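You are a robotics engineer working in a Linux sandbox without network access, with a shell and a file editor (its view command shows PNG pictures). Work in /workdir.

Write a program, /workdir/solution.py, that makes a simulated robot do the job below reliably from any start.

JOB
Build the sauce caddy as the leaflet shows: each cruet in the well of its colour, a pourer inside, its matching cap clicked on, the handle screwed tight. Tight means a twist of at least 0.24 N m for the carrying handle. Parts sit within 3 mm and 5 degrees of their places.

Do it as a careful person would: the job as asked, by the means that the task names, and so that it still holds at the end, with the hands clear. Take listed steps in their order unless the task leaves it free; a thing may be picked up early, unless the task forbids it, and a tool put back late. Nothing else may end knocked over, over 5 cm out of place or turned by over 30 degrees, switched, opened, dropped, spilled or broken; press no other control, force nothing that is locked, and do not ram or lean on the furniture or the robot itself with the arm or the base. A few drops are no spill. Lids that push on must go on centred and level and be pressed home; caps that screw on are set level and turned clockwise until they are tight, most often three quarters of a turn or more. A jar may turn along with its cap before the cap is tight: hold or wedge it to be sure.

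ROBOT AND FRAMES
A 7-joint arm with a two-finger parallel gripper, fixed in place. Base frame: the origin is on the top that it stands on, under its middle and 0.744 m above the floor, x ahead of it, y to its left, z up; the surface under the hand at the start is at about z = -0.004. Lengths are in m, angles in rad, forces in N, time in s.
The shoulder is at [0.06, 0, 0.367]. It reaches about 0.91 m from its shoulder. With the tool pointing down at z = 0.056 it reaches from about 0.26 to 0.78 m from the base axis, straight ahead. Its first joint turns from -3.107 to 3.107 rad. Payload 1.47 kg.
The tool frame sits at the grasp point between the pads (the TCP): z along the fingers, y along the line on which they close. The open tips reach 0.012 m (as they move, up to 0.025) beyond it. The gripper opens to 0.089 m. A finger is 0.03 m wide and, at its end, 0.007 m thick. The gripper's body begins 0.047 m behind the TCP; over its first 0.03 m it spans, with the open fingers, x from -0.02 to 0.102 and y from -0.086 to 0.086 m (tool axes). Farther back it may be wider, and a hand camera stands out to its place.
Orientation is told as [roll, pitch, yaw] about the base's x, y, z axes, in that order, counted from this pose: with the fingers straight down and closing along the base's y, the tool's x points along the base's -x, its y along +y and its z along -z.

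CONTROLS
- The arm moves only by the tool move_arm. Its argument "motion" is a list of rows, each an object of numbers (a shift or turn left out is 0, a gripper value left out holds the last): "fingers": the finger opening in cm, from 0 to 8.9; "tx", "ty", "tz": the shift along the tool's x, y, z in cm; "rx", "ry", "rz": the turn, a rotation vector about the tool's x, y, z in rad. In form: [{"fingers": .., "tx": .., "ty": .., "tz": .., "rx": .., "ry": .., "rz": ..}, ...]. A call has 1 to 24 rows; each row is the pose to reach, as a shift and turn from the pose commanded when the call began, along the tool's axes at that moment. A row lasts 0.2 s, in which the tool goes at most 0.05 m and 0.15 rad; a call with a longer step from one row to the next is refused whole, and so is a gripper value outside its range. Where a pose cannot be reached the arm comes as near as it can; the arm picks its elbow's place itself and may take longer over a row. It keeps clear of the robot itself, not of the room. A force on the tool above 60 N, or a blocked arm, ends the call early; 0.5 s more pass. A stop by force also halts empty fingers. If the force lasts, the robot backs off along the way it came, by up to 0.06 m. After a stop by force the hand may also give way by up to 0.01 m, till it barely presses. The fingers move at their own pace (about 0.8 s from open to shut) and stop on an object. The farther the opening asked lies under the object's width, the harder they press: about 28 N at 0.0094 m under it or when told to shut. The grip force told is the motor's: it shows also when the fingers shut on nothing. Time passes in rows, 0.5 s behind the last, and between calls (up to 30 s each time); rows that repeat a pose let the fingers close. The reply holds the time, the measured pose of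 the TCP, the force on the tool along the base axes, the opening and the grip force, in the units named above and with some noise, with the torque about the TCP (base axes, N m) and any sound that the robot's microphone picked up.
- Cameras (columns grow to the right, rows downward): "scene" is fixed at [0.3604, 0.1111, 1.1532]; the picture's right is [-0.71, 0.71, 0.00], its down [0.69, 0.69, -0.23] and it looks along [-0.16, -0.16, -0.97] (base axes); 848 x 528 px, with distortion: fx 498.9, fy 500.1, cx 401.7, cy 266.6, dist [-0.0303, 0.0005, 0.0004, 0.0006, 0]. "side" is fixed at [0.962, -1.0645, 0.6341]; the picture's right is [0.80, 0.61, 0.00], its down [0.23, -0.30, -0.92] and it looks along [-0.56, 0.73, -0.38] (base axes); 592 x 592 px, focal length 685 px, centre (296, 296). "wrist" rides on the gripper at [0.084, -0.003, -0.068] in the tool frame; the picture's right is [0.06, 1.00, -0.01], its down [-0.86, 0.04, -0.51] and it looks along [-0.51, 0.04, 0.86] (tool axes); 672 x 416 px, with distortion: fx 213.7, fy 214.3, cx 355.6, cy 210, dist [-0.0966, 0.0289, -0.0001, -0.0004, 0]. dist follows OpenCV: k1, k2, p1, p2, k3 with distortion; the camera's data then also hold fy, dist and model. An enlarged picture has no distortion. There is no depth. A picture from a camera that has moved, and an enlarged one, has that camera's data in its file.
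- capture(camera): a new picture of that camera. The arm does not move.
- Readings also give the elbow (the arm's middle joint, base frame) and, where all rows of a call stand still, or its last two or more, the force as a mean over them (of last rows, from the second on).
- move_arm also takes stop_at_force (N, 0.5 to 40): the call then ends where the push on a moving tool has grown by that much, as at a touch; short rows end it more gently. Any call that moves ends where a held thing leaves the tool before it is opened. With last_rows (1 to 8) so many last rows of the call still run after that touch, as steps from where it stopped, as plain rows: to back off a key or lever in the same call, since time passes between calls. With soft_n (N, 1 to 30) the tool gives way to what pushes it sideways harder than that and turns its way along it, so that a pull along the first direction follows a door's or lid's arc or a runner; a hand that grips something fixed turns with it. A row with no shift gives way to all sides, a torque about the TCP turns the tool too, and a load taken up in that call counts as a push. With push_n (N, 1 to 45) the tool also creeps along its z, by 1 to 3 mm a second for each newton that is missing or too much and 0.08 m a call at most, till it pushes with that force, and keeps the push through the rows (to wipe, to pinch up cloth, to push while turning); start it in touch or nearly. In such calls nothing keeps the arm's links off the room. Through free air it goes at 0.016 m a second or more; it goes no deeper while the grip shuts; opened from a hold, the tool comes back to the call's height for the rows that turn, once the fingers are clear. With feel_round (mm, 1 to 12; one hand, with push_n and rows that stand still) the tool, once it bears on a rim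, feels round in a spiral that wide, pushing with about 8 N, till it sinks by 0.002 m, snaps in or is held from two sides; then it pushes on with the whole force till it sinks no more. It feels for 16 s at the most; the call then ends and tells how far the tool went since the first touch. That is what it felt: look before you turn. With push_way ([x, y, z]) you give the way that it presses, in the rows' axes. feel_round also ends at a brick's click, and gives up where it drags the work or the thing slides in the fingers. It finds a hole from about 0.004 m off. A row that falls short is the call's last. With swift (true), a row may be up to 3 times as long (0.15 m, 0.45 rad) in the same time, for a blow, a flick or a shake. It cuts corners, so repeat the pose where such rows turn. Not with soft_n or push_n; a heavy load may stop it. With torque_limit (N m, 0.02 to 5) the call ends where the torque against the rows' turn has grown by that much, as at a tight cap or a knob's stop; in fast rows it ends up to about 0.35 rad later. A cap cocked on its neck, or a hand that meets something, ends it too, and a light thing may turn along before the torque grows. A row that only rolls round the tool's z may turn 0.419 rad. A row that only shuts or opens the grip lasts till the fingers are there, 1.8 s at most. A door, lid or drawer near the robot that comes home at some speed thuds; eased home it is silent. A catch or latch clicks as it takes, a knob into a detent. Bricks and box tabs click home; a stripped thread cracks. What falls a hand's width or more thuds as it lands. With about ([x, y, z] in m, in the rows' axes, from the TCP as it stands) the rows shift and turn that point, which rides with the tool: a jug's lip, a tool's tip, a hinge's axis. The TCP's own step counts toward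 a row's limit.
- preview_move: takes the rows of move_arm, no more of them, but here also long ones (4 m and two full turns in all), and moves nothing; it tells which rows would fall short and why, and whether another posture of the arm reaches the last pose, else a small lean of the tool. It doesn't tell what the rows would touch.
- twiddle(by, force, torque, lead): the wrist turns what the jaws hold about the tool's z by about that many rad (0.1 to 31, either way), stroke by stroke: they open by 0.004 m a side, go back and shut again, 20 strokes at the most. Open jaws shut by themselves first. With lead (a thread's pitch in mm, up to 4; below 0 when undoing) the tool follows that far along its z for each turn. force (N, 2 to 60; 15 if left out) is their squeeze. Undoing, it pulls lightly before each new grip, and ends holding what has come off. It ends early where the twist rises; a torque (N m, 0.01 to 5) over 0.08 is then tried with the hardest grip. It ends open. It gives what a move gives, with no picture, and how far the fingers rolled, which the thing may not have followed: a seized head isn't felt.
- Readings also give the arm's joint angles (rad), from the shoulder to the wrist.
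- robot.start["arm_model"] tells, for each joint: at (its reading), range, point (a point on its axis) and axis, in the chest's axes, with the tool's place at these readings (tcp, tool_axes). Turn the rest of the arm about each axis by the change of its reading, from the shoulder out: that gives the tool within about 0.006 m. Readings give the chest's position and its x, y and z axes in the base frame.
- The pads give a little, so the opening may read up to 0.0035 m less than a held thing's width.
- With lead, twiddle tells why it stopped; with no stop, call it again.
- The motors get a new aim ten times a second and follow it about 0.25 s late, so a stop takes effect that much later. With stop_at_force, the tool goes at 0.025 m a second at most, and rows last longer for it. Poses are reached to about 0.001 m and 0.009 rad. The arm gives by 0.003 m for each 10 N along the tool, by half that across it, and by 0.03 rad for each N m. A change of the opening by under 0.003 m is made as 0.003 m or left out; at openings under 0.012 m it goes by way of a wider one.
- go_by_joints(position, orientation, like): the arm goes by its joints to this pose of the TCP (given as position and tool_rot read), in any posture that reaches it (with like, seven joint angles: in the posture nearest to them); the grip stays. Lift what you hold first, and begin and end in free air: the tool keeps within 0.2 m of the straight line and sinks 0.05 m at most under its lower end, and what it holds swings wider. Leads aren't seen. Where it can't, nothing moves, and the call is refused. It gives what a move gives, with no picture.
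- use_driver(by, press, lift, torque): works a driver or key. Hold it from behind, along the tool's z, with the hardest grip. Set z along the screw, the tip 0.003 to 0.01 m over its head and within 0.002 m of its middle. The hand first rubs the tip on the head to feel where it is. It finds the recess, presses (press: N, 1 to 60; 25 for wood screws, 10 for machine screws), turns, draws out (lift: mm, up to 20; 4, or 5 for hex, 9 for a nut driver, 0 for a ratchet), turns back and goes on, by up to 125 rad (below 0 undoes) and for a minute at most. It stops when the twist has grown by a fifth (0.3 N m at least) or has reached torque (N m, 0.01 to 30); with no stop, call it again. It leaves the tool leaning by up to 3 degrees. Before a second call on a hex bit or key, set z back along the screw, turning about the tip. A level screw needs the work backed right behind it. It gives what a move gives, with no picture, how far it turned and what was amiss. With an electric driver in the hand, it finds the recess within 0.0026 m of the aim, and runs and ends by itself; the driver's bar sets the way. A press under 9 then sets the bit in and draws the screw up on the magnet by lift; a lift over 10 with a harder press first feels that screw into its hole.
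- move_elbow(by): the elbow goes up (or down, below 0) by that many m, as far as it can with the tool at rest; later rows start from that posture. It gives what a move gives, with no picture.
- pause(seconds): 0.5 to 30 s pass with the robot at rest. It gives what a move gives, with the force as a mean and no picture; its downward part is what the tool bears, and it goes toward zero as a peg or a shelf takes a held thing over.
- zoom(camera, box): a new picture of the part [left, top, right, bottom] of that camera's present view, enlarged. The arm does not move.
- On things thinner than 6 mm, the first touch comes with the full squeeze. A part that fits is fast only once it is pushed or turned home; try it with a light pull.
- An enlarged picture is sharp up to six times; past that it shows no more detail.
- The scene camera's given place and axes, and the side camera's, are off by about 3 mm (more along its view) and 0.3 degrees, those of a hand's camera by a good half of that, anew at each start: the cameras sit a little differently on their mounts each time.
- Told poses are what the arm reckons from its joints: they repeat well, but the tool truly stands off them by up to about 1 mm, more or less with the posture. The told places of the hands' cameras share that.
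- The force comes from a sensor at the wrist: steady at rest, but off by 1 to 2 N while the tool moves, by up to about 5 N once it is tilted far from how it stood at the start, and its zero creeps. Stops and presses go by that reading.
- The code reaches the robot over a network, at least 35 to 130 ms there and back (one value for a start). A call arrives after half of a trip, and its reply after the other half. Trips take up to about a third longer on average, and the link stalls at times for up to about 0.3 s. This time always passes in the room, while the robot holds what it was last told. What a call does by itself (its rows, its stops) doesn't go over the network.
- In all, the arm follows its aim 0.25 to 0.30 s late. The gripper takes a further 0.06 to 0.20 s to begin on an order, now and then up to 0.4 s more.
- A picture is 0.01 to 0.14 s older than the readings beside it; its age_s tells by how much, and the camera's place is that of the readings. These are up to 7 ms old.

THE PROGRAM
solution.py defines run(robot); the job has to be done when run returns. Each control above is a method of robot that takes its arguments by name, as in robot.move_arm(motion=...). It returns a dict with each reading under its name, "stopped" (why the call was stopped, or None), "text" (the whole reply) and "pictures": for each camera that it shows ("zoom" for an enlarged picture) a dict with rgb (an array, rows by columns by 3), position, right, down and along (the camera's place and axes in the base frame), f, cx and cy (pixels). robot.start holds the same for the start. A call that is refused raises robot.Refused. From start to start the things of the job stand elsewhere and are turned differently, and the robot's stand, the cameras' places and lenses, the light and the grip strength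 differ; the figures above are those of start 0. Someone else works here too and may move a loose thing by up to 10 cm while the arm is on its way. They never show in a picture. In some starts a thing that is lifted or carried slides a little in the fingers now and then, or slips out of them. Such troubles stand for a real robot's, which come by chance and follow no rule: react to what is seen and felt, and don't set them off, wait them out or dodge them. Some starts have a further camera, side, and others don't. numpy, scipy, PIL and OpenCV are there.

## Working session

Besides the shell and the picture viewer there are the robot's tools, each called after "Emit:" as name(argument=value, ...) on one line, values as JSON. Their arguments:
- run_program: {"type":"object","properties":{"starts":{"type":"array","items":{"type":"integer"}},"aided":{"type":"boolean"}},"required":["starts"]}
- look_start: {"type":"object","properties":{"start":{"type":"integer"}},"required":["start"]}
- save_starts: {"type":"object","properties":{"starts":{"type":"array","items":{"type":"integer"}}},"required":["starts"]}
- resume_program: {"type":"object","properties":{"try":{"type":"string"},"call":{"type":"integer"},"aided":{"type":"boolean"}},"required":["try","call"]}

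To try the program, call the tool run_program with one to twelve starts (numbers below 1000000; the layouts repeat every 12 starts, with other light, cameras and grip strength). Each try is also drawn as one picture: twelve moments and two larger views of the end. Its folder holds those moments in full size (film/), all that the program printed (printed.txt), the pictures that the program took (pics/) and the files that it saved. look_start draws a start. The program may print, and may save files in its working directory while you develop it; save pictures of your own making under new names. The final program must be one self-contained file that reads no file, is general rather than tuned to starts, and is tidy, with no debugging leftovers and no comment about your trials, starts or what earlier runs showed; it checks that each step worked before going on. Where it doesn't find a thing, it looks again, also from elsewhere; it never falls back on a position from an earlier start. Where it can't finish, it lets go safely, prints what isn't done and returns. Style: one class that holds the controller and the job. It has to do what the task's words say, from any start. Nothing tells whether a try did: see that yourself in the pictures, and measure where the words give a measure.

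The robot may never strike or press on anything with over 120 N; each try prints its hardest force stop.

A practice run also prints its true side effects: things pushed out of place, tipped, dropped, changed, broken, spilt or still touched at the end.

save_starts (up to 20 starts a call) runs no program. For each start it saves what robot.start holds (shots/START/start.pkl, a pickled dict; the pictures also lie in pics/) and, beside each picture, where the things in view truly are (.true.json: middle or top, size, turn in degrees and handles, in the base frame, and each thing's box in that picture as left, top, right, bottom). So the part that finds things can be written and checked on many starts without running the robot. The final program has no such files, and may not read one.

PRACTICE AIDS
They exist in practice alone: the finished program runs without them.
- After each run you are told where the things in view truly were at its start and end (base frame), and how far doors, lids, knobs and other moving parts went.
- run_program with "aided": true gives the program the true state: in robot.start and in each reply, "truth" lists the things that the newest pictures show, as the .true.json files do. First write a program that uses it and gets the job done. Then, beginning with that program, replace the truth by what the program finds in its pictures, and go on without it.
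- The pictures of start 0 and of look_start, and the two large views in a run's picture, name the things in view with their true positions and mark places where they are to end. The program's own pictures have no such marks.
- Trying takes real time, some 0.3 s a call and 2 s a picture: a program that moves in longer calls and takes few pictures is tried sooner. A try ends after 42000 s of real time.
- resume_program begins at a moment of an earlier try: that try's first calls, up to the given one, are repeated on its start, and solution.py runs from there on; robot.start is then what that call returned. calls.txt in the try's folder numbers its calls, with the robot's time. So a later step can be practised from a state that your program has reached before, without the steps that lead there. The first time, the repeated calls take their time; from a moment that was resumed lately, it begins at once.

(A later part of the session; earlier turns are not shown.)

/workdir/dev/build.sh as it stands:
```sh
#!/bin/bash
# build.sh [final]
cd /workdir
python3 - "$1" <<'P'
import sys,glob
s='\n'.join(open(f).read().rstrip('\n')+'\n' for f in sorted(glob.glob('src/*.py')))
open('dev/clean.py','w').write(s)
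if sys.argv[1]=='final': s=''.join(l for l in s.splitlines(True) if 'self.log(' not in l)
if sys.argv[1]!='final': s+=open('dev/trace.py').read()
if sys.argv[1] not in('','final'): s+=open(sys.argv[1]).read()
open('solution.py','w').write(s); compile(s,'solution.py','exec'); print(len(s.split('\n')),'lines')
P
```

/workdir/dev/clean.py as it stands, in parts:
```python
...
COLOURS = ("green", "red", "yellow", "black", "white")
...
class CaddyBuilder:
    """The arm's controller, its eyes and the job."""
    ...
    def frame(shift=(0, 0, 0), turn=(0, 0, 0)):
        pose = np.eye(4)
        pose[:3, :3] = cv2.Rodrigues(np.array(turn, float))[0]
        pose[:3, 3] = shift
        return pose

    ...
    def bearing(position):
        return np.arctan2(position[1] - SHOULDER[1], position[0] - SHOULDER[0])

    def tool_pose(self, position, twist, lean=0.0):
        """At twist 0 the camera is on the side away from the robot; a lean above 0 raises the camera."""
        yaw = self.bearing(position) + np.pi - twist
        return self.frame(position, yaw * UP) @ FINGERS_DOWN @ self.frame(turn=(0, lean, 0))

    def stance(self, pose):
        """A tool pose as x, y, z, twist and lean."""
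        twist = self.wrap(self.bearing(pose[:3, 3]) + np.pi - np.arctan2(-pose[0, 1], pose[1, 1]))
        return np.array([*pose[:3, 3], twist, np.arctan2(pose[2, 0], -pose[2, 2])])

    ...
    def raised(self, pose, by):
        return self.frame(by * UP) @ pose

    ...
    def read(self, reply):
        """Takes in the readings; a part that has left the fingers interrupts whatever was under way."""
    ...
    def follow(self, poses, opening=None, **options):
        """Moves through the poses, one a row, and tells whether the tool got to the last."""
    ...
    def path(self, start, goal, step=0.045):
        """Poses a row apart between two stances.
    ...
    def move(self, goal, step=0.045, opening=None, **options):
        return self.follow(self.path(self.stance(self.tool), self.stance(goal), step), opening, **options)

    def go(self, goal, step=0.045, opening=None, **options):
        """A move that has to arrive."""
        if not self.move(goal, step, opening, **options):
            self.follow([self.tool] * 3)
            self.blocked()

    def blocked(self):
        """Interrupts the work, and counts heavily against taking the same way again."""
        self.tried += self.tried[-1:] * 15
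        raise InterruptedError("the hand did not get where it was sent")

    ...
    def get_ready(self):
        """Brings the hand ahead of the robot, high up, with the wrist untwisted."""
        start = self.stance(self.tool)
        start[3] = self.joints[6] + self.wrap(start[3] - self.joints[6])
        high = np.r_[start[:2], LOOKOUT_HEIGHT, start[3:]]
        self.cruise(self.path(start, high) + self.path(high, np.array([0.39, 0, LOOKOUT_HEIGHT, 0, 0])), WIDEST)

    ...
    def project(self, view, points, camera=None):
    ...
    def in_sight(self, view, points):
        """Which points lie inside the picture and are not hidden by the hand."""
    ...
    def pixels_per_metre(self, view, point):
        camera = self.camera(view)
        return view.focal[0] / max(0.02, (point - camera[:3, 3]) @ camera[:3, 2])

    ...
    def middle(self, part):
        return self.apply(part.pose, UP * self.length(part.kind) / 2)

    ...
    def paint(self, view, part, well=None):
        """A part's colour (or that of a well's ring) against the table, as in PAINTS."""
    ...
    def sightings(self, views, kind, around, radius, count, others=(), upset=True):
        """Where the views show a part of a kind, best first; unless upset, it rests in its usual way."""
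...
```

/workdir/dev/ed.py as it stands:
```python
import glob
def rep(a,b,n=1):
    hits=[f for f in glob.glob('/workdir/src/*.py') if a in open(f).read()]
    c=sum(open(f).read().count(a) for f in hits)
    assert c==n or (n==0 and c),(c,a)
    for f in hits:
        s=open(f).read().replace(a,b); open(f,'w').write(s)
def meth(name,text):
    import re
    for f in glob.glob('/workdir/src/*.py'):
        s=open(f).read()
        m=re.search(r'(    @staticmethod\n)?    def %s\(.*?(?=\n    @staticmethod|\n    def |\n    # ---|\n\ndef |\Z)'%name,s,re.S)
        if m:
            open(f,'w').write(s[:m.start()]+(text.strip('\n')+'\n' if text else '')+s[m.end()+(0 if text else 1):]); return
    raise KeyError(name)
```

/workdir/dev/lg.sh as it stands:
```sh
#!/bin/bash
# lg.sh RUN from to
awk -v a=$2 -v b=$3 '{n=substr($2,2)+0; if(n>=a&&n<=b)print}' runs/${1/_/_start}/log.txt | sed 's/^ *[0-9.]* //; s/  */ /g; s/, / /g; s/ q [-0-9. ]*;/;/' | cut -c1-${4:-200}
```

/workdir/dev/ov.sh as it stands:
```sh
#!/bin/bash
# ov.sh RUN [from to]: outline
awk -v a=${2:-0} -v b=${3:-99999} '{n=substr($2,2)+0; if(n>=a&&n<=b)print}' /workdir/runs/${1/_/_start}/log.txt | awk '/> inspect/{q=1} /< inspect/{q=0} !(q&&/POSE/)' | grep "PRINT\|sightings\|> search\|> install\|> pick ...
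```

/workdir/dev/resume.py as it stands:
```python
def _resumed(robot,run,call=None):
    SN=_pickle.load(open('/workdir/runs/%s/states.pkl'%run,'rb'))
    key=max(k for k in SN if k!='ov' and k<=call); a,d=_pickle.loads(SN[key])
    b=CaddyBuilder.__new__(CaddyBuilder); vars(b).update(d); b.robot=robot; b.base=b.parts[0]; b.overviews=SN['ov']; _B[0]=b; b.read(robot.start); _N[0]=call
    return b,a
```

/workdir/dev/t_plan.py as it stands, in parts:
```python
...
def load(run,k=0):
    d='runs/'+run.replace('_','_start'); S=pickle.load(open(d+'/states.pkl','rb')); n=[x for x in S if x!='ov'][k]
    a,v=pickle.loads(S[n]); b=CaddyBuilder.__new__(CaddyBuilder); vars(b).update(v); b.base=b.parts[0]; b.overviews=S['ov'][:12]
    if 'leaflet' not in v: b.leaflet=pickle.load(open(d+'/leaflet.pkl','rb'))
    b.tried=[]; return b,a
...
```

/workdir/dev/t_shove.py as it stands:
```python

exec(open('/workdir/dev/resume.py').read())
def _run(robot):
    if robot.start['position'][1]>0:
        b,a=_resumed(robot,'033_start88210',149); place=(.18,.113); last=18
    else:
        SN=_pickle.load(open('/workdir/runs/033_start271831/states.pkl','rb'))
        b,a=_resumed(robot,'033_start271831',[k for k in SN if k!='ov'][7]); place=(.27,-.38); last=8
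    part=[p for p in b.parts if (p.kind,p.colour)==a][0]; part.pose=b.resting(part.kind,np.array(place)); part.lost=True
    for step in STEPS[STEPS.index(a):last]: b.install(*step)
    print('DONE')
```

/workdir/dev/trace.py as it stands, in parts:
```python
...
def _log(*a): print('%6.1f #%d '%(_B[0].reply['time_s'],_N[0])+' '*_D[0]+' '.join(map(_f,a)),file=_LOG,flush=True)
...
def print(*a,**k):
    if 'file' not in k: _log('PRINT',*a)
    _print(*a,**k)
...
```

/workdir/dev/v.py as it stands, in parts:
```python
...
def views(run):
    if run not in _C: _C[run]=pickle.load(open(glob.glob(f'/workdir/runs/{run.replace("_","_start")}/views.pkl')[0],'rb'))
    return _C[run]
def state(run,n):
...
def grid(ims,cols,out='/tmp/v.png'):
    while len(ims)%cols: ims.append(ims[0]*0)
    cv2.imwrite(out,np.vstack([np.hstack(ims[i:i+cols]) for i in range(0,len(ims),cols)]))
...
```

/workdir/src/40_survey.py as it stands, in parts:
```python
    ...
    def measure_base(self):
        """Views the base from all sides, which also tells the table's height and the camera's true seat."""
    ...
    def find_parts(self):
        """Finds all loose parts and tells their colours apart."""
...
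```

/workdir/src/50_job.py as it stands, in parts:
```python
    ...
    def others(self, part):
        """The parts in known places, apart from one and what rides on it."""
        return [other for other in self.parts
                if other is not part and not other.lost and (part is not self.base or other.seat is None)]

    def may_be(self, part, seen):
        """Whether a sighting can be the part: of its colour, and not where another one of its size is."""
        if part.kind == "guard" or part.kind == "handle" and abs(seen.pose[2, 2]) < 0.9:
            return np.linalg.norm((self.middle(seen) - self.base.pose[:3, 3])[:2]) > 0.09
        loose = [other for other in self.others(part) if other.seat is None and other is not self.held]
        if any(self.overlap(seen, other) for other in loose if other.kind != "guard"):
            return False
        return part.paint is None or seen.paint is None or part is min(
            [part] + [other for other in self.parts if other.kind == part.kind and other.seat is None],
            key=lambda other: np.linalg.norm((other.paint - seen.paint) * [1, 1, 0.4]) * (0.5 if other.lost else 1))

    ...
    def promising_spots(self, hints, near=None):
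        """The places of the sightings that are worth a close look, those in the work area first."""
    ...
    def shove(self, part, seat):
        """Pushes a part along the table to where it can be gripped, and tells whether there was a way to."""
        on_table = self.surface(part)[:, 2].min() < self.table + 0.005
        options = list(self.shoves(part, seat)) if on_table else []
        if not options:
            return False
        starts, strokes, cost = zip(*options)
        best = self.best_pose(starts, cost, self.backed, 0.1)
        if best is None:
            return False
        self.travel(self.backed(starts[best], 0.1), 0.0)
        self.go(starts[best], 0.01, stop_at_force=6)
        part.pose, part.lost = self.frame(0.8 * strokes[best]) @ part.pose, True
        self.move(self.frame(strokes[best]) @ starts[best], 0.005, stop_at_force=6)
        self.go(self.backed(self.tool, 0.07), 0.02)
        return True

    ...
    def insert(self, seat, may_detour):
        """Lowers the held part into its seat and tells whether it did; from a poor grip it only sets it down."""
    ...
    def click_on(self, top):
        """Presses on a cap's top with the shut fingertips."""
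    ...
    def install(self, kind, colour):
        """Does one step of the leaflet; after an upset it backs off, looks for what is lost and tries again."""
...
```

Emit:
resume_program(try="032_start271831", call=370)

```text
start 271831: the program ran to its end; ended at 1014 s after 176 calls; force stops 0; side effects: none; picture: runs/034_start271831/film.png
truly, at the start (base frame, m): round caddy base middle [0.296, -0.285, 0.034], turned -104.0 degrees; steel sleeve middle [0.419, -0.133, 0.01], turned 139.0 degrees; five-ring guard middle [0.39, -0.565, 0.005], turned -89.0 degrees; white cruet middle [0.423, -0.351, 0.035], turned 112.0 degrees; pourer middle [0.21, -0.488, 0.011], turned -75.0 degrees; black cruet middle [0.102, -0.235, 0.035], turned -6.0 degrees; pourer middle [0.168, -0.305, 0.011], turned -140.0 degrees; yellow cruet middle [0.367, 0.143, 0.035], turned -112.0 degrees; pourer middle [0.252, -0.165, 0.011], turned -12.0 degrees; red cruet middle [0.4, 0.017, 0.035], turned -118.0 degrees; pourer middle [0.277, -0.111, 0.011], turned -25.0 degrees; green cruet middle [0.203, -0.037, 0.035], turned -51.0 degrees; pourer middle [0.13, -0.484, 0.011], turned -57.0 degrees; carrying handle middle [0.052, -0.433, 0.013], turned 172.0 degrees; white cruet cap middle [0.134, -0.587, 0.013], turned 4.0 degrees; black cruet cap middle [0.255, -0.529, 0.013], turned 105.0 degrees
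truly, at the end (base frame, m): round caddy base middle [0.298, -0.285, 0.034], turned -105.0 degrees; steel sleeve middle [0.297, -0.286, 0.028], turned -118.0 degrees; five-ring guard middle [0.298, -0.291, 0.049], turned -177.0 degrees; white cruet middle [0.355, -0.3, 0.053], turned -17.0 degrees; pourer middle [0.21, -0.488, 0.011], turned -75.0 degrees; black cruet middle [0.329, -0.236, 0.053], turned 102.0 degrees; pourer middle [0.168, -0.305, 0.011], turned -140.0 degrees; yellow cruet middle [0.261, -0.239, 0.053], turned 45.0 degrees; pourer middle [0.252, -0.165, 0.011], turned -12.0 degrees; red cruet middle [0.244, -0.307, 0.053], turned 138.0 degrees; pourer middle [0.277, -0.111, 0.011], turned -25.0 degrees; green cruet middle [0.301, -0.343, 0.053], turned -117.0 degrees; pourer middle [0.13, -0.484, 0.011], turned -57.0 degrees; carrying handle middle [0.298, -0.285, 0.102], turned 55.0 degrees; white cruet cap middle [0.134, -0.587, 0.013], turned 4.0 degrees; black cruet cap middle [0.255, -0.529, 0.013], turned 105.0 degrees
DONE
```

Emit:
resume_program(try="033_start88210", call=149)

```text
start 88210: the program ran to its end; ended at 471 s after 129 calls; force stops 0; side effects: none; picture: runs/035_start88210/film.png
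truly, at the start (base frame, m): round caddy base middle [0.33, -0.128, 0.031], turned -9.0 degrees; steel sleeve middle [0.174, -0.241, 0.008], turned -11.0 degrees; five-ring guard middle [0.368, -0.403, 0.004], turned -99.0 degrees; white cruet middle [0.44, 0.134, 0.032], turned -22.0 degrees; pourer middle [0.175, -0.415, 0.01], turned 64.0 degrees; black cruet middle [0.33, 0.004, 0.032], turned -115.0 degrees; pourer middle [0.252, -0.006, 0.01], turned -55.0 degrees; yellow cruet middle [0.165, 0.113, 0.032], turned -11.0 degrees; pourer middle [0.283, -0.271, 0.01], turned 163.0 degrees; red cruet middle [0.403, 0.28, 0.032], turned -16.0 degrees; pourer middle [0.229, -0.433, 0.01], turned 14.0 degrees; green cruet middle [0.304, 0.069, 0.032], turned -84.0 degrees; pourer middle [0.146, -0.164, 0.01], turned -103.0 degrees; carrying handle middle [0.196, -0.32, 0.011], turned 41.0 degrees; white cruet cap middle [0.405, -0.021, 0.012], turned 91.0 degrees; black cruet cap middle [0.107, -0.349, 0.012], turned -118.0 degrees
truly, at the end (base frame, m): round caddy base middle [0.33, -0.128, 0.031], turned -9.0 degrees; steel sleeve middle [0.329, -0.128, 0.025], turned 44.0 degrees; five-ring guard middle [0.368, -0.403, 0.004], turned -99.0 degrees; white cruet middle [0.44, 0.134, 0.032], turned -22.0 degrees; pourer middle [0.175, -0.415, 0.01], turned 64.0 degrees; black cruet middle [0.33, 0.004, 0.032], turned -115.0 degrees; pourer middle [0.234, -0.017, 0.01], turned -33.0 degrees; yellow cruet middle [0.188, 0.036, 0.016], turned -15.0 degrees; pourer middle [0.283, -0.271, 0.01], turned 163.0 degrees; red cruet middle [0.356, -0.177, 0.049], turned -35.0 degrees; pourer middle [0.229, -0.433, 0.01], turned 14.0 degrees; green cruet middle [0.383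, -0.12, 0.049], turned -163.0 degrees; pourer middle [0.146, -0.164, 0.01], turned -103.0 degrees; carrying handle middle [0.196, -0.32, 0.011], turned 41.0 degrees; white cruet cap middle [0.405, -0.021, 0.012], turned 91.0 degrees; black cruet cap middle [0.107, -0.349, 0.012], turned -118.0 degrees
y", line 1218, in search
    raise RuntimeError(f"the {part.kind} was not found")
RuntimeError: the cruet was not found
```

```bash
cd /workdir && dev/ov.sh 034_271831 | grep -v sightings | head -12; dev/ov.sh 035_88210 | cut -c1-130 | head -32; n=$(grep -m1 "< shove" runs/035_start88210/log.txt | awk '{print substr($2,2)}'); dev/lg.sh 035_88210 $((n-5)) $n 170
```

```text
#266 > install handle None
#266 > search handle/None@[270.0 -380.0 -3.2]
#288 < inspect True
#288 > pick handle/None@[248.2 -398.3 10.9] ax[1.0 0.04 0.04] P[0.0 0.0 0.06 0.0 3.142]
#288 POSE None cost inf None
#288 > shove handle/None@[248.2 -398.3 10.9] ax[1.0 0.04 0.04] P[0.0 0.0 0.06 0.0 3.142]
#289 POSE P[0.227 -0.372 0.025 0.9 0.0] cost 31.6493 31.6493
#296 > search handle/None@[287.2 -412.9 10.9] ax[1.0 0.04 0.04]
#320 < inspect True
#320 > pick handle/None@[279.2 -415.4 10.9] ax[0.97 0.22 0.04] P[0.0 0.0 0.06 0.0 3.142]
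#321 POSE P[0.362 -0.397 0.027 -1.14 -0.35] cost 13.5923 13.5923
#334 POSE P[0.285 -0.291 0.143 -1.384 1.181] cost 4.8056 4.8056
#149 > install cruet yellow
#149 > search cruet/yellow@[180.0 113.0 -4.2]
#162 sightings cruet 0.61/344[200 35]t90y-83 0.40/361[198 58]t89y96 0.30/101[119 5]t89y-90
#169 sightings cruet 0.65/512[201 35]t90y-83
#169 < inspect True
#169 > pick cruet/yellow@[196.8 70.2 15.6] ax[0.12 -0.99 -0.0] P[-0.044 -0.032 0.017 0.299 3.142]
#194 POSE None cost 25.1065 None
#194 > shove cruet/yellow@[196.8 70.2 15.6] ax[0.12 -0.99 -0.0] P[-0.044 -0.032 0.017 0.299 3.142]
#196 POSE P[0.202 0.099 0.028 0.0 -0.4] cost 45.2756 45.7117
#203 > search cruet/yellow@[205.5 -2.9 15.6] ax[0.12 -0.99 -0.0]
#218 sightings cruet 0.69/294[189 36]t90y-105 0.42/307[195 58]t89y74 0.21/219[49 -117]t90y-77
#232 sightings cruet 0.69/220[190 37]t89y-104 0.28/462[492 -218]t89y93 0.22/117[10 12]t90y-90 0.21/243[78 -84]t90y-93
#247 sightings cruet 0.65/272[188 36]t89y-105 0.43/74[526 -329]t90y-58 0.34/175[494 -119]t90y90 0.33/176[504 -104]t89y111 0.32/188
#265 sightings cruet 0.64/89[189 36]t89y-104 0.40/0[-325 -510]t89y101 0.39/40[-305 -504]t89y102 0.35/316[166 -639] 0.33/185[97 -10
#265 sightings cruet 
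#265 < inspect False
#278 sightings cruet 0.64/82[190 36]t90y-105 0.42/91[125 -664]t89y-142 0.41/58[601 -786]t89y-31 0.34/90[567 -765]t90y147 0.33/961[
#278 CRASH Traceback (most recent call last): | File "solution.py" line 1754 in run | try: _run(_Robot(robot)) | ~~~~^^^^^^^^^^^^^
#278 PRINT y" line 1218 in search | raise RuntimeError(f"the {part.kind} was not found") | RuntimeError: the cruet was not found |
#278 END real 252 cpu 124 MB 264
#198 . go_by_joints P[0.233 0.121 0.129 -0.005 -0.4] g0.0 F [-0.2 0.6 0.0] Mz 0.02; 
#199 . m1 P[0.234 0.121 0.12 -0.008 -0.4] g0.0 F [-0.1 0.5 -0.1] Mz 0.02; 
#200 . m11 {'stop_at_force': 6} P[0.201 0.1 0.028 0.012 -0.399] g0.0 F [-0.2 0.1 0.1] Mz 0.00; 
#201 . m24 {'stop_at_force': 6} P[0.272 0.063 0.028 -0.339 -0.003] g0.0 F [-0.1 0.2 0.0] Mz -0.02; 
#202 . m24 {'stop_at_force': 6} P[0.212 0.009 0.028 -0.556 -0.402] g0.0 F [-0.2 0.2 0.1] Mz 0.00; 
#203 . m4 P[0.234 0.025 0.093 -0.471 -0.398] g0.0 F [0.0 0.3 0.0] Mz 0.01; 
#203 < shove True
#203 < pick False
#203 > search cruet/yellow@[205.5 -2.9 15.6] ax[0.12 -0.99 -0.0]
```

```bash
cd /workdir && dev/lg.sh 035_88210 218 219 150; cat > /tmp/t12.py <<'P'
import sys; sys.path.insert(0,'dev')
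from t_plan import *
b,a=load('033_88210',3); b.log=lambda *a:None
part=[p for p in b.parts if p.kind=='cruet' and p.colour=='yellow'][0]; part.lost=True
V=views('035_88210')
for lo,hi in ((150,162),(204,218),(219,232)):
    vs=[state('035_88210',n)[1] for n,d in enumerate(V) if lo<=d['call']<=hi]
    h=b.sightings(vs,'cruet',np.array([.2,.03,0]),.05,1,b.others(part))[0]
    print(h.score,b.middle(h),h.paint,b.may_be(part,h),b.promising_spots([h],np.array([.2,0,.02])))
print({p.colour:p.paint.round(2).tolist() for p in b.parts if p.kind=='cruet'})
P
python3 /tmp/t12.py
```

```text
#218 sightings cruet 0.69/294[189 36]t90y-105 0.42/307[195 58]t89y74 0.21/219[49 -117]t90y-77
#219 . m2 P[0.355 -0.093 0.291 2.403 -0.004] g88.8 F [-0.2 0.2 0.0] Mz -0.01; 
0.6098798516855684 [0.2   0.035 0.016] [[0.064 0.304 0.16 ]] False [array([0.2  , 0.035, 0.016])]
0.6781228309938061 [0.189 0.036 0.016] [[0.06  0.392 0.069]] False [array([0.189, 0.036, 0.016])]
0.6918802350582671 [0.19  0.037 0.016] [[0.054 0.292 0.112]] False [array([0.19 , 0.037, 0.016])]
{'yellow': [[0.25, 1.1299999952316284, -0.17000000178813934]], 'white': [[0.019999999552965164, 0.05999999865889549, 0.5]], 'red': [[0.9900000095367432, 0.5, -0.36000001430511475]], 'green': [[-0.6399999856948853, 0.27000001072883606, -0.38999998569488525]], 'black': [[-0.009999999776482582, 0.03999999910593033, -0.8199999928474426]]}
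```

```bash
cd /workdir && cat > /tmp/t13.py <<'P'
import sys; sys.path.insert(0,'dev')
from t_plan import *
V=views('035_88210'); ims=[]
for n,d in enumerate(V):
    if 204<=d['call']<=247:
        b,v=state('035_88210',n); p=np.array([.189,.036,.016])
        if b.in_sight(v,p[None])[0]:
            r=int(0.07*b.pixels_per_metre(v,p))
            ims.append(cv2.resize(cv2.getRectSubPix(v.rgb[:,:,::-1].copy(),(2*r,2*r),tuple(map(float,b.project(v,p)))),(200,200)))
grid(ims,5)
P
python3 /tmp/t13.py
```

```text
(no output)
```

View /tmp/v.png

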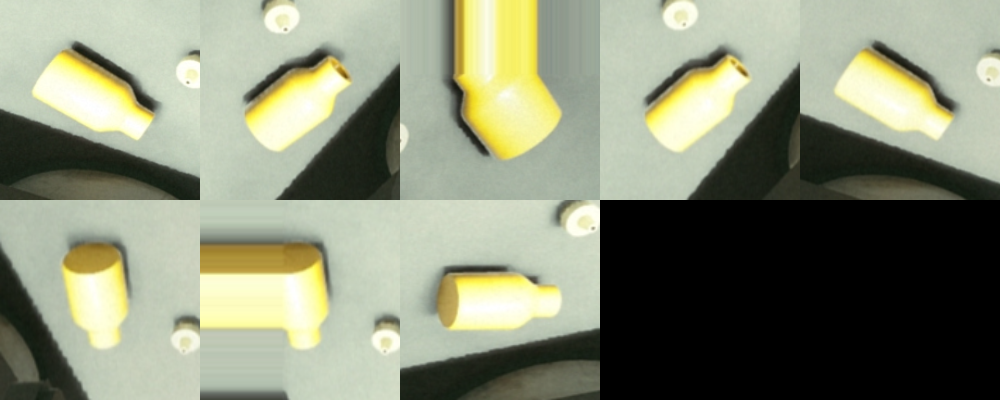

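```bash
cd /workdir && cat > /tmp/e2.py <<'P'
import sys; sys.path.insert(0,'dev')
from ed import *
rep('''    def may_be(self, part, seen):
''','''    @staticmethod
    def paint_misfit(part, seen):
        """How far a sighting's colour is from a part's own, which glare may have washed out."""
        faded = part.paint * np.array([[(fade, fade, 1)] for fade in (0.35, 0.5, 0.7, 1)])
        return np.linalg.norm((faded - seen.paint) * [1, 1, 0.4], axis=(1, 2)).min()

    def may_be(self, part, seen):
''')
rep('''key=lambda other: np.linalg.norm((other.paint - seen.paint) * [1, 1, 0.4]) * (0.5 if other.lost else 1))''',
    '''key=lambda other: self.paint_misfit(other, seen) * (0.5 if other.lost else 1))''')
rep('''        self.move(self.frame(strokes[best]) @ starts[best], 0.005, stop_at_force=6)
''','''        if not self.follow(np.linspace(starts[best], self.frame(strokes[best]) @ starts[best], 20), stop_at_force=6):
            self.blocked()
''')
P
python3 /tmp/e2.py && dev/build.sh dev/t_shove.py
```

```text
1777 lines
```

Emit:
resume_program(try="033_start88210", call=149)

```text
start 88210: the program ran to its end; ended at 1554 s after 909 calls; force stops 0; side effects: none; picture: runs/036_start88210/film.png
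truly, at the start (base frame, m): round caddy base middle [0.33, -0.128, 0.031], turned -9.0 degrees; steel sleeve middle [0.174, -0.241, 0.008], turned -11.0 degrees; five-ring guard middle [0.368, -0.403, 0.004], turned -99.0 degrees; white cruet middle [0.44, 0.134, 0.032], turned -22.0 degrees; pourer middle [0.175, -0.415, 0.01], turned 64.0 degrees; black cruet middle [0.33, 0.004, 0.032], turned -115.0 degrees; pourer middle [0.252, -0.006, 0.01], turned -55.0 degrees; yellow cruet middle [0.165, 0.113, 0.032], turned -11.0 degrees; pourer middle [0.283, -0.271, 0.01], turned 163.0 degrees; red cruet middle [0.403, 0.28, 0.032], turned -16.0 degrees; pourer middle [0.229, -0.433, 0.01], turned 14.0 degrees; green cruet middle [0.304, 0.069, 0.032], turned -84.0 degrees; pourer middle [0.146, -0.164, 0.01], turned -103.0 degrees; carrying handle middle [0.196, -0.32, 0.011], turned 41.0 degrees; white cruet cap middle [0.405, -0.021, 0.012], turned 91.0 degrees; black cruet cap middle [0.107, -0.349, 0.012], turned -118.0 degrees
truly, at the end (base frame, m): round caddy base middle [0.328, -0.128, 0.031], turned -13.0 degrees; steel sleeve middle [0.328, -0.128, 0.025], turned 39.0 degrees; five-ring guard middle [0.329, -0.123, 0.045], turned -13.0 degrees; white cruet middle [0.341, -0.074, 0.049], turned -112.0 degrees; pourer middle [0.341, -0.075, 0.089], turned 97.0 degrees; black cruet middle [0.269, -0.088, 0.062], turned 114.0 degrees; pourer middle [0.383, -0.123, 0.089], turned 95.0 degrees; yellow cruet middle [0.288, -0.164, 0.049], turned 26.0 degrees; pourer middle [0.351, -0.177, 0.089], turned 165.0 degrees; red cruet middle [0.351, -0.178, 0.049], turned -38.0 degrees; pourer middle [0.242, -0.063, 0.081], turned 161.0 degrees; green cruet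 middle [0.383, -0.123, 0.049], turned -166.0 degrees; pourer middle [0.288, -0.164, 0.089], turned -166.0 degrees; carrying handle middle [0.328, -0.128, 0.095], turned -4.0 degrees; white cruet cap middle [0.405, -0.021, 0.012], turned 91.0 degrees; black cruet cap middle [0.241, -0.062, 0.083], turned -128.0 degrees
Trying again: the cap did not click.
Trying again: the cap slipped out of the fingers.
.py", line 1224, in search
    raise RuntimeError(f"the {part.kind} was not found")
RuntimeError: the cap was not found
```

```bash
cd /workdir && dev/ov.sh 036_88210 | grep "shove\|set_down\|PRINT\|install c" | cut -c1-90; n=$(grep -m1 "did not click" runs/036_start88210/log.txt | awk '{print substr($2,2)}'); dev/lg.sh 036_88210 $((n-40)) $((n+16)) 260 | grep -v "go_by\| fit view" | sed "s/{'stop_at_force'/{/; s/the commanded pose is now the measured one//; s/Mz [-0-9.]*;//" | cut -c1-190; grep "heard" runs/036_start88210/log.txt | sed 's/ q [-0-9. ]*;/;/; s/  */ /g' | cut -c1-170
```

```text
#149 > install cruet yellow
#191 > shove cruet/yellow@[196.8 70.4 15.6] ax[0.12 -0.99 -0.0] P[-0.044 -0.032 0.017 0.29
#254 > set_down P[-0.044 -0.032 0.017 0.299 3.142]
#295 > set_down P[-0.044 -0.032 0.017 0.299 3.142]
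#347 > install cruet black
#372 > install cruet white
#736 > install cap green
#790 > install cap red
#841 > install cap yellow
#887 > install cap black
#938 PRINT Trying again: the cap did not click.
#951 PRINT Trying again: the cap slipped out of the fingers.
#1058 PRINT .py" line 1224 in search | raise RuntimeError(f"the {part.kind} was not found"
#898 GRIP view133 cap 0.698 [0.0559 -0.5539 0.4657] -0.0001
#898 < pick True
#898 > insert P[-0.044 0.032 0.081 -0.299 3.142] True
#899 POSE P[0.282 -0.1 0.116 0.002 -0.197] cost 2.0157 2.0157
#900 . m4 P[0.113 -0.354 0.213 -0.74 -0.201] g29.6 F [0.0 0.6 -0.4]  
#901 . m8 P[0.188 -0.256 0.212 -0.424 0.005] g29.6 F [-0.4 0.6 -0.3]  
#902 . m4 P[0.265 -0.201 0.213 -0.204 0.0] g29.6 F [-0.6 0.9 -0.4]  
#903 . m7 P[0.282 -0.1 0.212 -0.01 -0.192] g29.6 F [-0.4 1.1 -0.7]  
#905 . m2 P[0.282 -0.099 0.165 0.001 -0.197] g29.6 F [-0.6 0.8 -0.3]  
#906 confirm view134 base 0.57 shown 0.77 d [0.1 -0.2 0.2] yaw 0.004
#907 GRIP view135 cap 0.6958 [0.3651 0.2351 0.8948] -0.0001
#908 . m1 P[0.284 -0.101 0.157 -0.0 -0.197] g29.6 F [-0.3 0.7 -0.4]  
#909 . m1 {: 6} P[0.283 -0.1 0.145 0.001 -0.196] g29.6 F [-0.5 1.1 -1.1]  
#910 . m13 {: 5} P[0.284 -0.101 0.123 -0.007 -0.197] g29.6 F [-0.5 0.9 -0.5]  STOP stopped in row 10: the force
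#910 SHORT cap [0.2621 -0.6211 6.8863]
#911 . m5 {: 8} P[0.284 -0.101 0.122 -0.006 -0.197] g29.6 F [-0.5 0.6 -0.6]  STOP stopped in row 3: the force
#911 SHORT cap [0.6621 -0.6211 6.6863]
#911 > feel_in P[0.283 -0.101 0.116 -0.003 -0.197] True
#912 . m3 {'push_n': 10 'feel_round': 2 'push_way': [0.195728241460517 -0.0019613150417427325 0.9806562133276269]} P[0.287 -0.102 0.118 -0.026 -0.195] g29.6 F [-1.6 1.1 8.8]  the tool went s
#913 . m3 P[0.284 -0.101 0.117 -0.006 -0.189] g29.6 F [-0.9 0.2 7.6]  
#913 FELT cap [0.8621 -0.4211 1.2863]
#913 < insert True
#914 . m1 P[0.284 -0.101 0.117 -0.006 -0.189] g29.6 F [-1.6 0.7 12.5]  
#915 . m1 P[0.284 -0.101 0.117 -0.008 -0.189] g29.6 F [-1.8 1.4 16.1]  
#916 . m1 P[0.285 -0.101 0.116 -0.005 -0.189] g29.6 F [-3.5 0.7 20.7]  
#917 . m1 P[0.284 -0.101 0.115 -0.008 -0.187] g29.6 F [-1.3 2.2 22.1]  
#918 . m1 P[0.284 -0.101 0.113 -0.006 -0.188] g29.6 F [-1.4 0.4 21.3]  
#919 . m1 P[0.284 -0.101 0.11 -0.006 -0.187] g29.6 F [-1.9 0.1 20.3]  
#920 . m1 P[0.284 -0.101 0.111 -0.005 -0.19] g29.6 F [-0.5 0.1 8.4]  
#921 . m1 P[0.284 -0.1 0.111 -0.004 -0.19] g41.4 F [-0.3 0.9 -0.1]  
#921 > click_on [0.2841 -0.1012 0.1093]
#922 . m3 P[0.282 -0.099 0.148 -0.004 -0.197] g41.4 F [-0.5 0.8 -0.6]  
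#923 . m1 P[0.282 -0.1 0.148 -0.005 -0.197] g0.0 F [-0.2 0.9 0.0]  
#924 . m1 P[0.278 -0.098 0.147 -0.006 -0.192] g0.0 F [-0.4 1.0 -0.4]  
#925 . m7 {: 4} P[0.278 -0.099 0.136 0.001 -0.186] g0.0 F [-0.6 1.1 0.2]  STOP stopped in row 6: the force
#926 . m1 P[0.278 -0.098 0.136 0.002 -0.183] g0.0 F [-1.0 0.1 4.8]  
#927 . m1 P[0.278 -0.099 0.136 0.001 -0.183] g0.0 F [-0.8 1.3 7.5]  
#928 . m1 P[0.278 -0.099 0.135 0.0 -0.178] g0.0 F [-0.8 1.1 12.2]  
#929 . m1 P[0.28 -0.099 0.135 0.003 -0.171] g0.0 F [-0.9 0.0 16.4]  
#930 . m1 P[0.279 -0.099 0.134 -0.001 -0.166] g0.0 F [0.9 0.5 18.7]  
#931 . m1 P[0.28 -0.099 0.134 0.002 -0.161] g0.0 F [2.5 -0.7 21.9]  
#932 . m1 P[0.279 -0.1 0.134 -0.0 -0.155] g0.0 F [2.7 -1.4 25.4]  
#933 . m1 P[0.278 -0.099 0.131 -0.001 -0.159] g0.0 F [1.6 -1.3 23.7]  
#934 . m1 P[0.278 -0.099 0.131 0.003 -0.155] g0.0 F [-0.2 -1.5 30.5]  
#935 . m1 P[0.279 -0.099 0.132 -0.001 -0.185] g0.0 F [0.3 1.0 2.3]  
#936 . m3 P[0.278 -0.098 0.19 0.002 -0.188] g0.0 F [-0.3 0.8 -0.1]  
#937 confirm view136 base 0.59 shown 0.62 d [-0.1 -0.0 -0.2] yaw -0.000
#938 SEATED cap 0.7113 [-0.9159 0.309 -5.1234] 0.0213
#938 PRINT Trying again: the cap did not click.
#938 > back_off
#939 . m3 P[0.281 -0.1 0.236 -0.001 -0.19] g0.0 F [-0.3 0.9 -0.1]  
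#939 > pick cap/black@[281.1 -100.1 71.6] P[-0.044 0.032 0.081 -0.299 3.142]
#940 POSE P[0.281 -0.1 0.112 -2.55 0.2] cost 4.2582 4.2582
#941 . m12 P[0.322 -0.125 0.223 -1.244 -0.005] g47.7 F [-0.4 0.8 0.1]  
#942 . m13 P[0.292 -0.117 0.21 -2.597 0.204] g47.7 F [-0.3 1.0 -0.2]  
#945 confirm view138 cap 0.65 shown 0.85 d [4.0 -1.5 0.3] yaw 0.000
#946 . m4 {: 6} P[0.288 -0.107 0.144 -2.569 0.204] g47.7 F [-0.4 0.8 0.2]  
#947 confirm view139 cap 0.60 shown 1.00 d [-0.1 -0.1 0.4] yaw 0.000
#948 . m4 {: 6} P[0.284 -0.101 0.112 -2.545 0.194] g47.7 F [-0.3 0.6 -0.2]  
#949 . m1 P[0.285 -0.102 0.114 -2.546 0.189] g29.6 F [-1.0 0.6 4.6]  heard: snap
#950 . m3 P[0.284 -0.101 0.132 -2.545 0.194] g29.6 F [-0.4 0.4 -1.8]  
#951 . m3 P[0.288 -0.108 0.172 -2.56 0.192] g21.5 F [-0.2 0.7 -0.2]  
#951 PRINT Trying again: the cap slipped out of the fingers.
#951 > back_off
#952 . m4 P[0.289 -0.108 0.172 -2.561 0.193] g19.6 F [-0.6 0.5 -0.1]  STOP stopped in row 1: the held thing left the tool; 
#953 confirm view140 base 0.49 shown 0.87 d [-0.3 0.6 0.6] yaw -0.002
#954 > search cap/black@[288.1 -107.3 -4.2]
1143.4 #786 . m1 P[0.39, -0.121, 0.134, 2.259, -0.197] g0.0 F [-3.0, -1.7, 34.8] Mz -0.05; heard: snap
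1199.1 #837 . m1 P[0.353, -0.18, 0.132, -1.79, -0.005] g0.0 F [-0.6, 0.5, 33.9] Mz -0.04; heard: snap
1250.0 #883 . m1 P[0.289, -0.166, 0.132, -0.753, 0.009] g0.0 F [-5.0, 0.2, 37.3] Mz -0.03; heard: snap
1341.1 #949 . m1 P[0.285, -0.102, 0.114, -2.546, 0.189] g29.6 F [-1.0, 0.6, 4.6] Mz -0.02; heard: snap
```

```bash
cd /workdir && cat > dev/clicks.py <<'P'
import re,glob,sys
for r in sys.argv[1:]:
  for f in sorted(glob.glob(f'runs/{r}*/log.txt')):
    t=open(f).read()
    for m in re.finditer(r'> click_on.*?SEATED cap \S+ \[\S+ \S+ (\S+)\]',t,re.S):
        rows=re.findall(r'\. m\d+ (.*?)P\[\S+ \S+ (\S+), \S+ (\S+)\].*?F \[\S+ \S+ (\S+)\](.*)',m[0])
        k=[i for i,x in enumerate(rows) if 'stop_at' in x[0]][0]; z0=float(rows[k][1])
        print(f.split('/')[1].replace('start',''),'lean',rows[k][2][:5],' '.join('%d:%d%s'%(round((z0-float(x[1]))*1e3),float(x[3]),'S'*('snap' in x[4])) for x in rows[k+4:-2]),'dz',m[1][:4])
P
python3 dev/clicks.py 02 03 | tail -32; cat runs/0{2,3}*/log.txt | grep "heard: snap" | sed 's/.*F \[[^,]*, [^,]*, \([-0-9.]*\)\].*/\1/' | sort -n | awk '{a[NR]=$1} END{print NR,a[1],a[int(NR/2)],a[int(NR*.9)],a[int(NR*.98)],a[NR]}'
```

```text
025_177 lean 0.026 1:18 1:20 1:24 1:29 1:32 2:36S dz 0.10
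025_177 lean -0.20 1:19 1:23 1:25 2:28 2:30S dz -0.1
025_177 lean 0.41 1:21 1:24 1:28 2:32S dz -0.0
025_177 lean -0.03 1:16 1:17 1:22 1:26 1:30 1:34 2:37S dz 0.22
025_178 lean -0.04 1:14 1:19 1:22 1:26 2:30 2:34 2:36 2:40S dz -0.6
025_178 lean 0.012 1:18 1:21 1:26 2:30 2:33S dz 0.18
025_178 lean 0.03 1:17 1:23 2:27 2:31 2:34S dz 0.67
026_184 lean -0.00 1:15 1:19 1:23 1:27 1:31 1:33 2:35S dz 0.25
027_7203 lean 0.031 0:14 0:18 0:22 1:25 1:29 2:32S dz -0.4
027_7203 lean 0.028 0:14 0:16 0:20 0:23 0:27 1:31 2:33S dz 0.17
027_7204 lean -0.03 1:13 1:17 1:21 1:24 1:28 1:32 2:34S dz 0.54
027_7209 lean -0.05 1:15 1:20 1:24 1:28 1:30 2:34 2:37S dz 0.32
027_7209 lean -0.25 1:20 1:22 1:26 2:28S dz -0.5
027_7209 lean -0.01 0:18 0:21 0:25 0:27 1:31 1:35 2:38S dz 0.19
027_7210 lean -0.11 0:16 1:21 1:26 1:31 1:36 1:38 1:45 1:50 dz 0.74
027_7211 lean 0.031 1:17 1:19 1:23 1:27 2:30 2:32S dz -0.1
027_7211 lean -0.06 0:16 1:20 1:25 1:29 2:32 2:35S dz -0.1
029_7201 lean 0.016 1:17 1:21 1:22 2:27S dz 0.13
029_7201 lean -0.01 0:16 1:20 1:24 2:27S dz 0.01
029_7201 lean 0.019 1:16 1:18 1:21 1:26 1:29 2:31S dz -0.2
029_7208 lean 0.03 1:17 1:22 2:25S dz -0.4
029_7208 lean 0.002 1:18 1:24 1:25 1:30 1:34 2:36S dz 0.01
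029_7208 lean 0.023 1:15 1:19 1:22 1:26 2:30S dz 0.20
030_7208 lean 0.011 1:20 1:21 2:24S dz -0.4
030_7208 lean -0.00 1:18 1:22 1:25 1:28 1:33 2:36S dz -0.3
030_7208 lean 0.005 1:14 1:18 1:22 1:25 2:28S dz 0.13
030_7208 lean 0.005 0:16S dz 0.08
030_7208 lean 0.004 1:15 1:19 2:22S dz -0.3
036_88210 lean -0.19 0:16 1:23 1:25 1:30 1:31 2:34S dz -0.6
036_88210 lean 0.003 1:18 1:18 1:23 1:27 2:30 2:33S dz 0.04
036_88210 lean 0.0 1:19 1:21 1:25 1:30 2:33 2:37S dz -0.3
036_88210 lean -0.18 1:16 2:18 2:21 2:25 5:23 5:30 dz -5.1
353 -2.6 17.9 35.4 39.3 42.2
```

```bash
cd /workdir && python3 - <<'P'
import glob,cv2,numpy as np,sys
sys.path.insert(0,'dev')
z=sorted(glob.glob('runs/032_start88210/pics/*_zoom.png'),key=lambda p:int(p.split('/')[-1].split('_')[0]))
N=[int(p.split('/')[-1].split('_')[0]) for p in z]; print([n for n in N if n>840])
ims=[]
for p,n in zip(z,N):
    if 1020<n<1102:
        b=cv2.resize(cv2.imread(p),(320,198)); cv2.putText(b,str(n),(8,24),0,.7,(0,0,255),2); ims.append(b)
ims=ims[-19:]
from v import state
ims.append(cv2.resize(state('036_88210',137)[1].rgb[:,:,::-1].copy(),(320,198)))
while len(ims)%5: ims.append(ims[0]*0)
cv2.imwrite('/tmp/ends.png',np.vstack([np.hstack(ims[k:k+5]) for k in range(0,len(ims),5)]))
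P
grep -A16 "> click_on" runs/027_start7210/log.txt | grep "heard\|SEATED" | cut -c1-200 | tail -3
```

```text
[841, 852, 854, 859, 867, 868, 874, 875, 882, 884, 889, 897, 898, 926, 927, 933, 935, 940, 947, 948, 977, 978, 981, 983, 988, 993, 994, 1025, 1026, 1031, 1033, 1038, 1046, 1047, 1076, 1077, 1082, 1084, 1086, 1087, 1088, 1089, 1096, 1098, 1099, 1100, 1101, 1107, 1109, 1114, 1119, 1120, 1148, 1149, 1154, 1156, 1161, 1165, 1166, 1194, 1195]
```

View /tmp/ends.png

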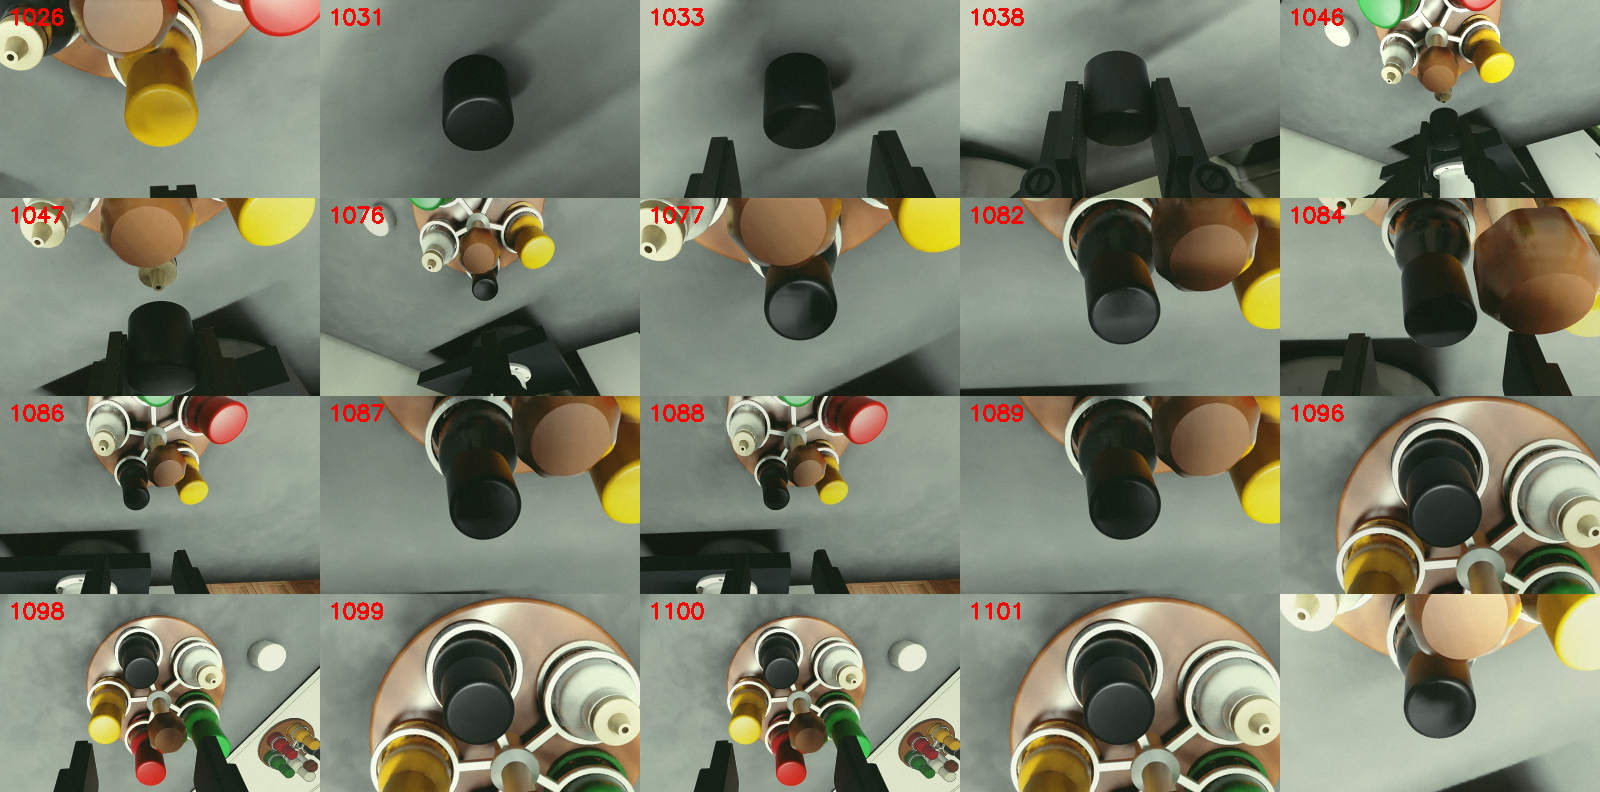

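```bash
cd /workdir
tail -1 runs/036_start88210/calls.txt; cat > dev/t_click.py <<'P'

exec(open('/workdir/dev/resume.py').read())
def _run(robot):
    b,a=_resumed(robot,'036_start88210',921)
    top=np.array([0.2841,-0.1012,0.1093]); rd=b.read; out=np.array([np.cos(b.bearing(top)),np.sin(b.bearing(top))])
    def read(r):
        rd(r); F=b.force; M=np.array(r['moment'])
        if F[2]>7:
            rz=top[2]-b.tool[2,3]; p=b.tool[:2,3]+np.array([(rz*F[0]-M[1])/F[2],(M[0]+rz*F[1])/F[2]])-top[:2]
            print('z %.1f F'%(b.tool[2,3]*1e3),F.round(0),'out %.1f side %.1f'%(p@out*1e3,(out[0]*p[1]-out[1]*p[0])*1e3),b.snapped)
    b.read=read
    b.click_on(top); b.go(b.raised(b.tool,.06))
P
dev/build.sh dev/t_click.py
```

```text
1058 1554.0 s zoom
1778 lines
```

Emit:
resume_program(try="036_start88210", call=921)

```text
start 88210: the program ran to its end; ended at 1297 s after 5 calls; force stops 0; side effects: none; picture: runs/037_start88210/film.png
truly, at the start (base frame, m): round caddy base middle [0.33, -0.128, 0.031], turned -9.0 degrees; steel sleeve middle [0.174, -0.241, 0.008], turned -11.0 degrees; five-ring guard middle [0.368, -0.403, 0.004], turned -99.0 degrees; white cruet middle [0.44, 0.134, 0.032], turned -22.0 degrees; pourer middle [0.175, -0.415, 0.01], turned 64.0 degrees; black cruet middle [0.33, 0.004, 0.032], turned -115.0 degrees; pourer middle [0.252, -0.006, 0.01], turned -55.0 degrees; yellow cruet middle [0.165, 0.113, 0.032], turned -11.0 degrees; pourer middle [0.283, -0.271, 0.01], turned 163.0 degrees; red cruet middle [0.403, 0.28, 0.032], turned -16.0 degrees; pourer middle [0.229, -0.433, 0.01], turned 14.0 degrees; green cruet middle [0.304, 0.069, 0.032], turned -84.0 degrees; pourer middle [0.146, -0.164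, 0.01], turned -103.0 degrees; carrying handle middle [0.196, -0.32, 0.011], turned 41.0 degrees; white cruet cap middle [0.405, -0.021, 0.012], turned 91.0 degrees; black cruet cap middle [0.107, -0.349, 0.012], turned -118.0 degrees
truly, at the end (base frame, m): round caddy base middle [0.33, -0.128, 0.031], turned -9.0 degrees; steel sleeve middle [0.329, -0.128, 0.025], turned 43.0 degrees; five-ring guard middle [0.331, -0.123, 0.045], turned -9.0 degrees; white cruet middle [0.339, -0.073, 0.049], turned -108.0 degrees; pourer middle [0.176, -0.421, 0.01], turned 62.0 degrees; black cruet middle [0.28, -0.102, 0.049], turned 141.0 degrees; pourer middle [0.384, -0.119, 0.089], turned 101.0 degrees; yellow cruet middle [0.291, -0.166, 0.049], turned 32.0 degrees; pourer middle [0.353, -0.176, 0.089], turned 164.0 degrees; red cruet middle [0.354, -0.176, 0.049], turned -34.0 degrees; pourer middle [0.229, -0.433, 0.01], turned 14.0 degrees; green cruet middle [0.384, -0.119, 0.049], turned -162.0 degrees; pourer middle [0.291, -0.166, 0.089], turned -146.0 degrees; carrying handle middle [0.193, -0.372, 0.011], turned -45.0 degrees; white cruet cap middle [0.405, -0.021, 0.012], turned 91.0 degrees; black cruet cap middle [0.28, -0.102, 0.094], turned -110.0 degrees
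```

```bash
cd /workdir && cat > dev/t_click.py <<'P'

def _run(robot):
    b=CaddyBuilder(robot); b.get_ready(); b.measure_base(); b.find_parts()
    rd,pr,co=b.read,b.press,b.click_on; T=[None]; LEAN=dict(green=0.4,red=0.2,yellow=-0.4,black=-0.2,white=0.0); C=[None]; R=[]
    def read(r):
        rd(r); F=b.force; M=np.array(r['moment']); top=T[0]
        if top is not None and F[2]>10:
            out=np.array([np.cos(b.bearing(top)),np.sin(b.bearing(top))]); x=b.tool[:2,0]/np.linalg.norm(b.tool[:2,0])
            rz=top[2]-b.tool[2,3]; p=b.tool[:2,3]+np.array([(rz*F[0]-M[1])/F[2],(M[0]+rz*F[1])/F[2]])-top[:2]
            R.append('%d:%.0f,%.0f'%(F[2],p@x*1e3,p@b.tool[:2,1]*1e3))
    def click(top):
        T[0]=top; R.clear(); s=b.stance(b.tool); b.go(b.raised(b.tool,.04),.02); b.move(b.tool_pose(b.tool[:3,3],s[3],LEAN[C[0]]),.02)
        try: co(top)
        finally: T[0]=None; _log('CLICK',C[0],b.stance(b.tool)[3:].round(2),' '.join(R),b.snapped)
    b.read=read; b.click_on=click; b.press=lambda f,*a:pr(f if T[0] is not None else 8,*a)
    for kind in ('cruet','pourer','cap'):
        for C[0] in COLOURS: b.install(kind,C[0])
P
dev/build.sh dev/t_click.py
```

```text
1783 lines
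```

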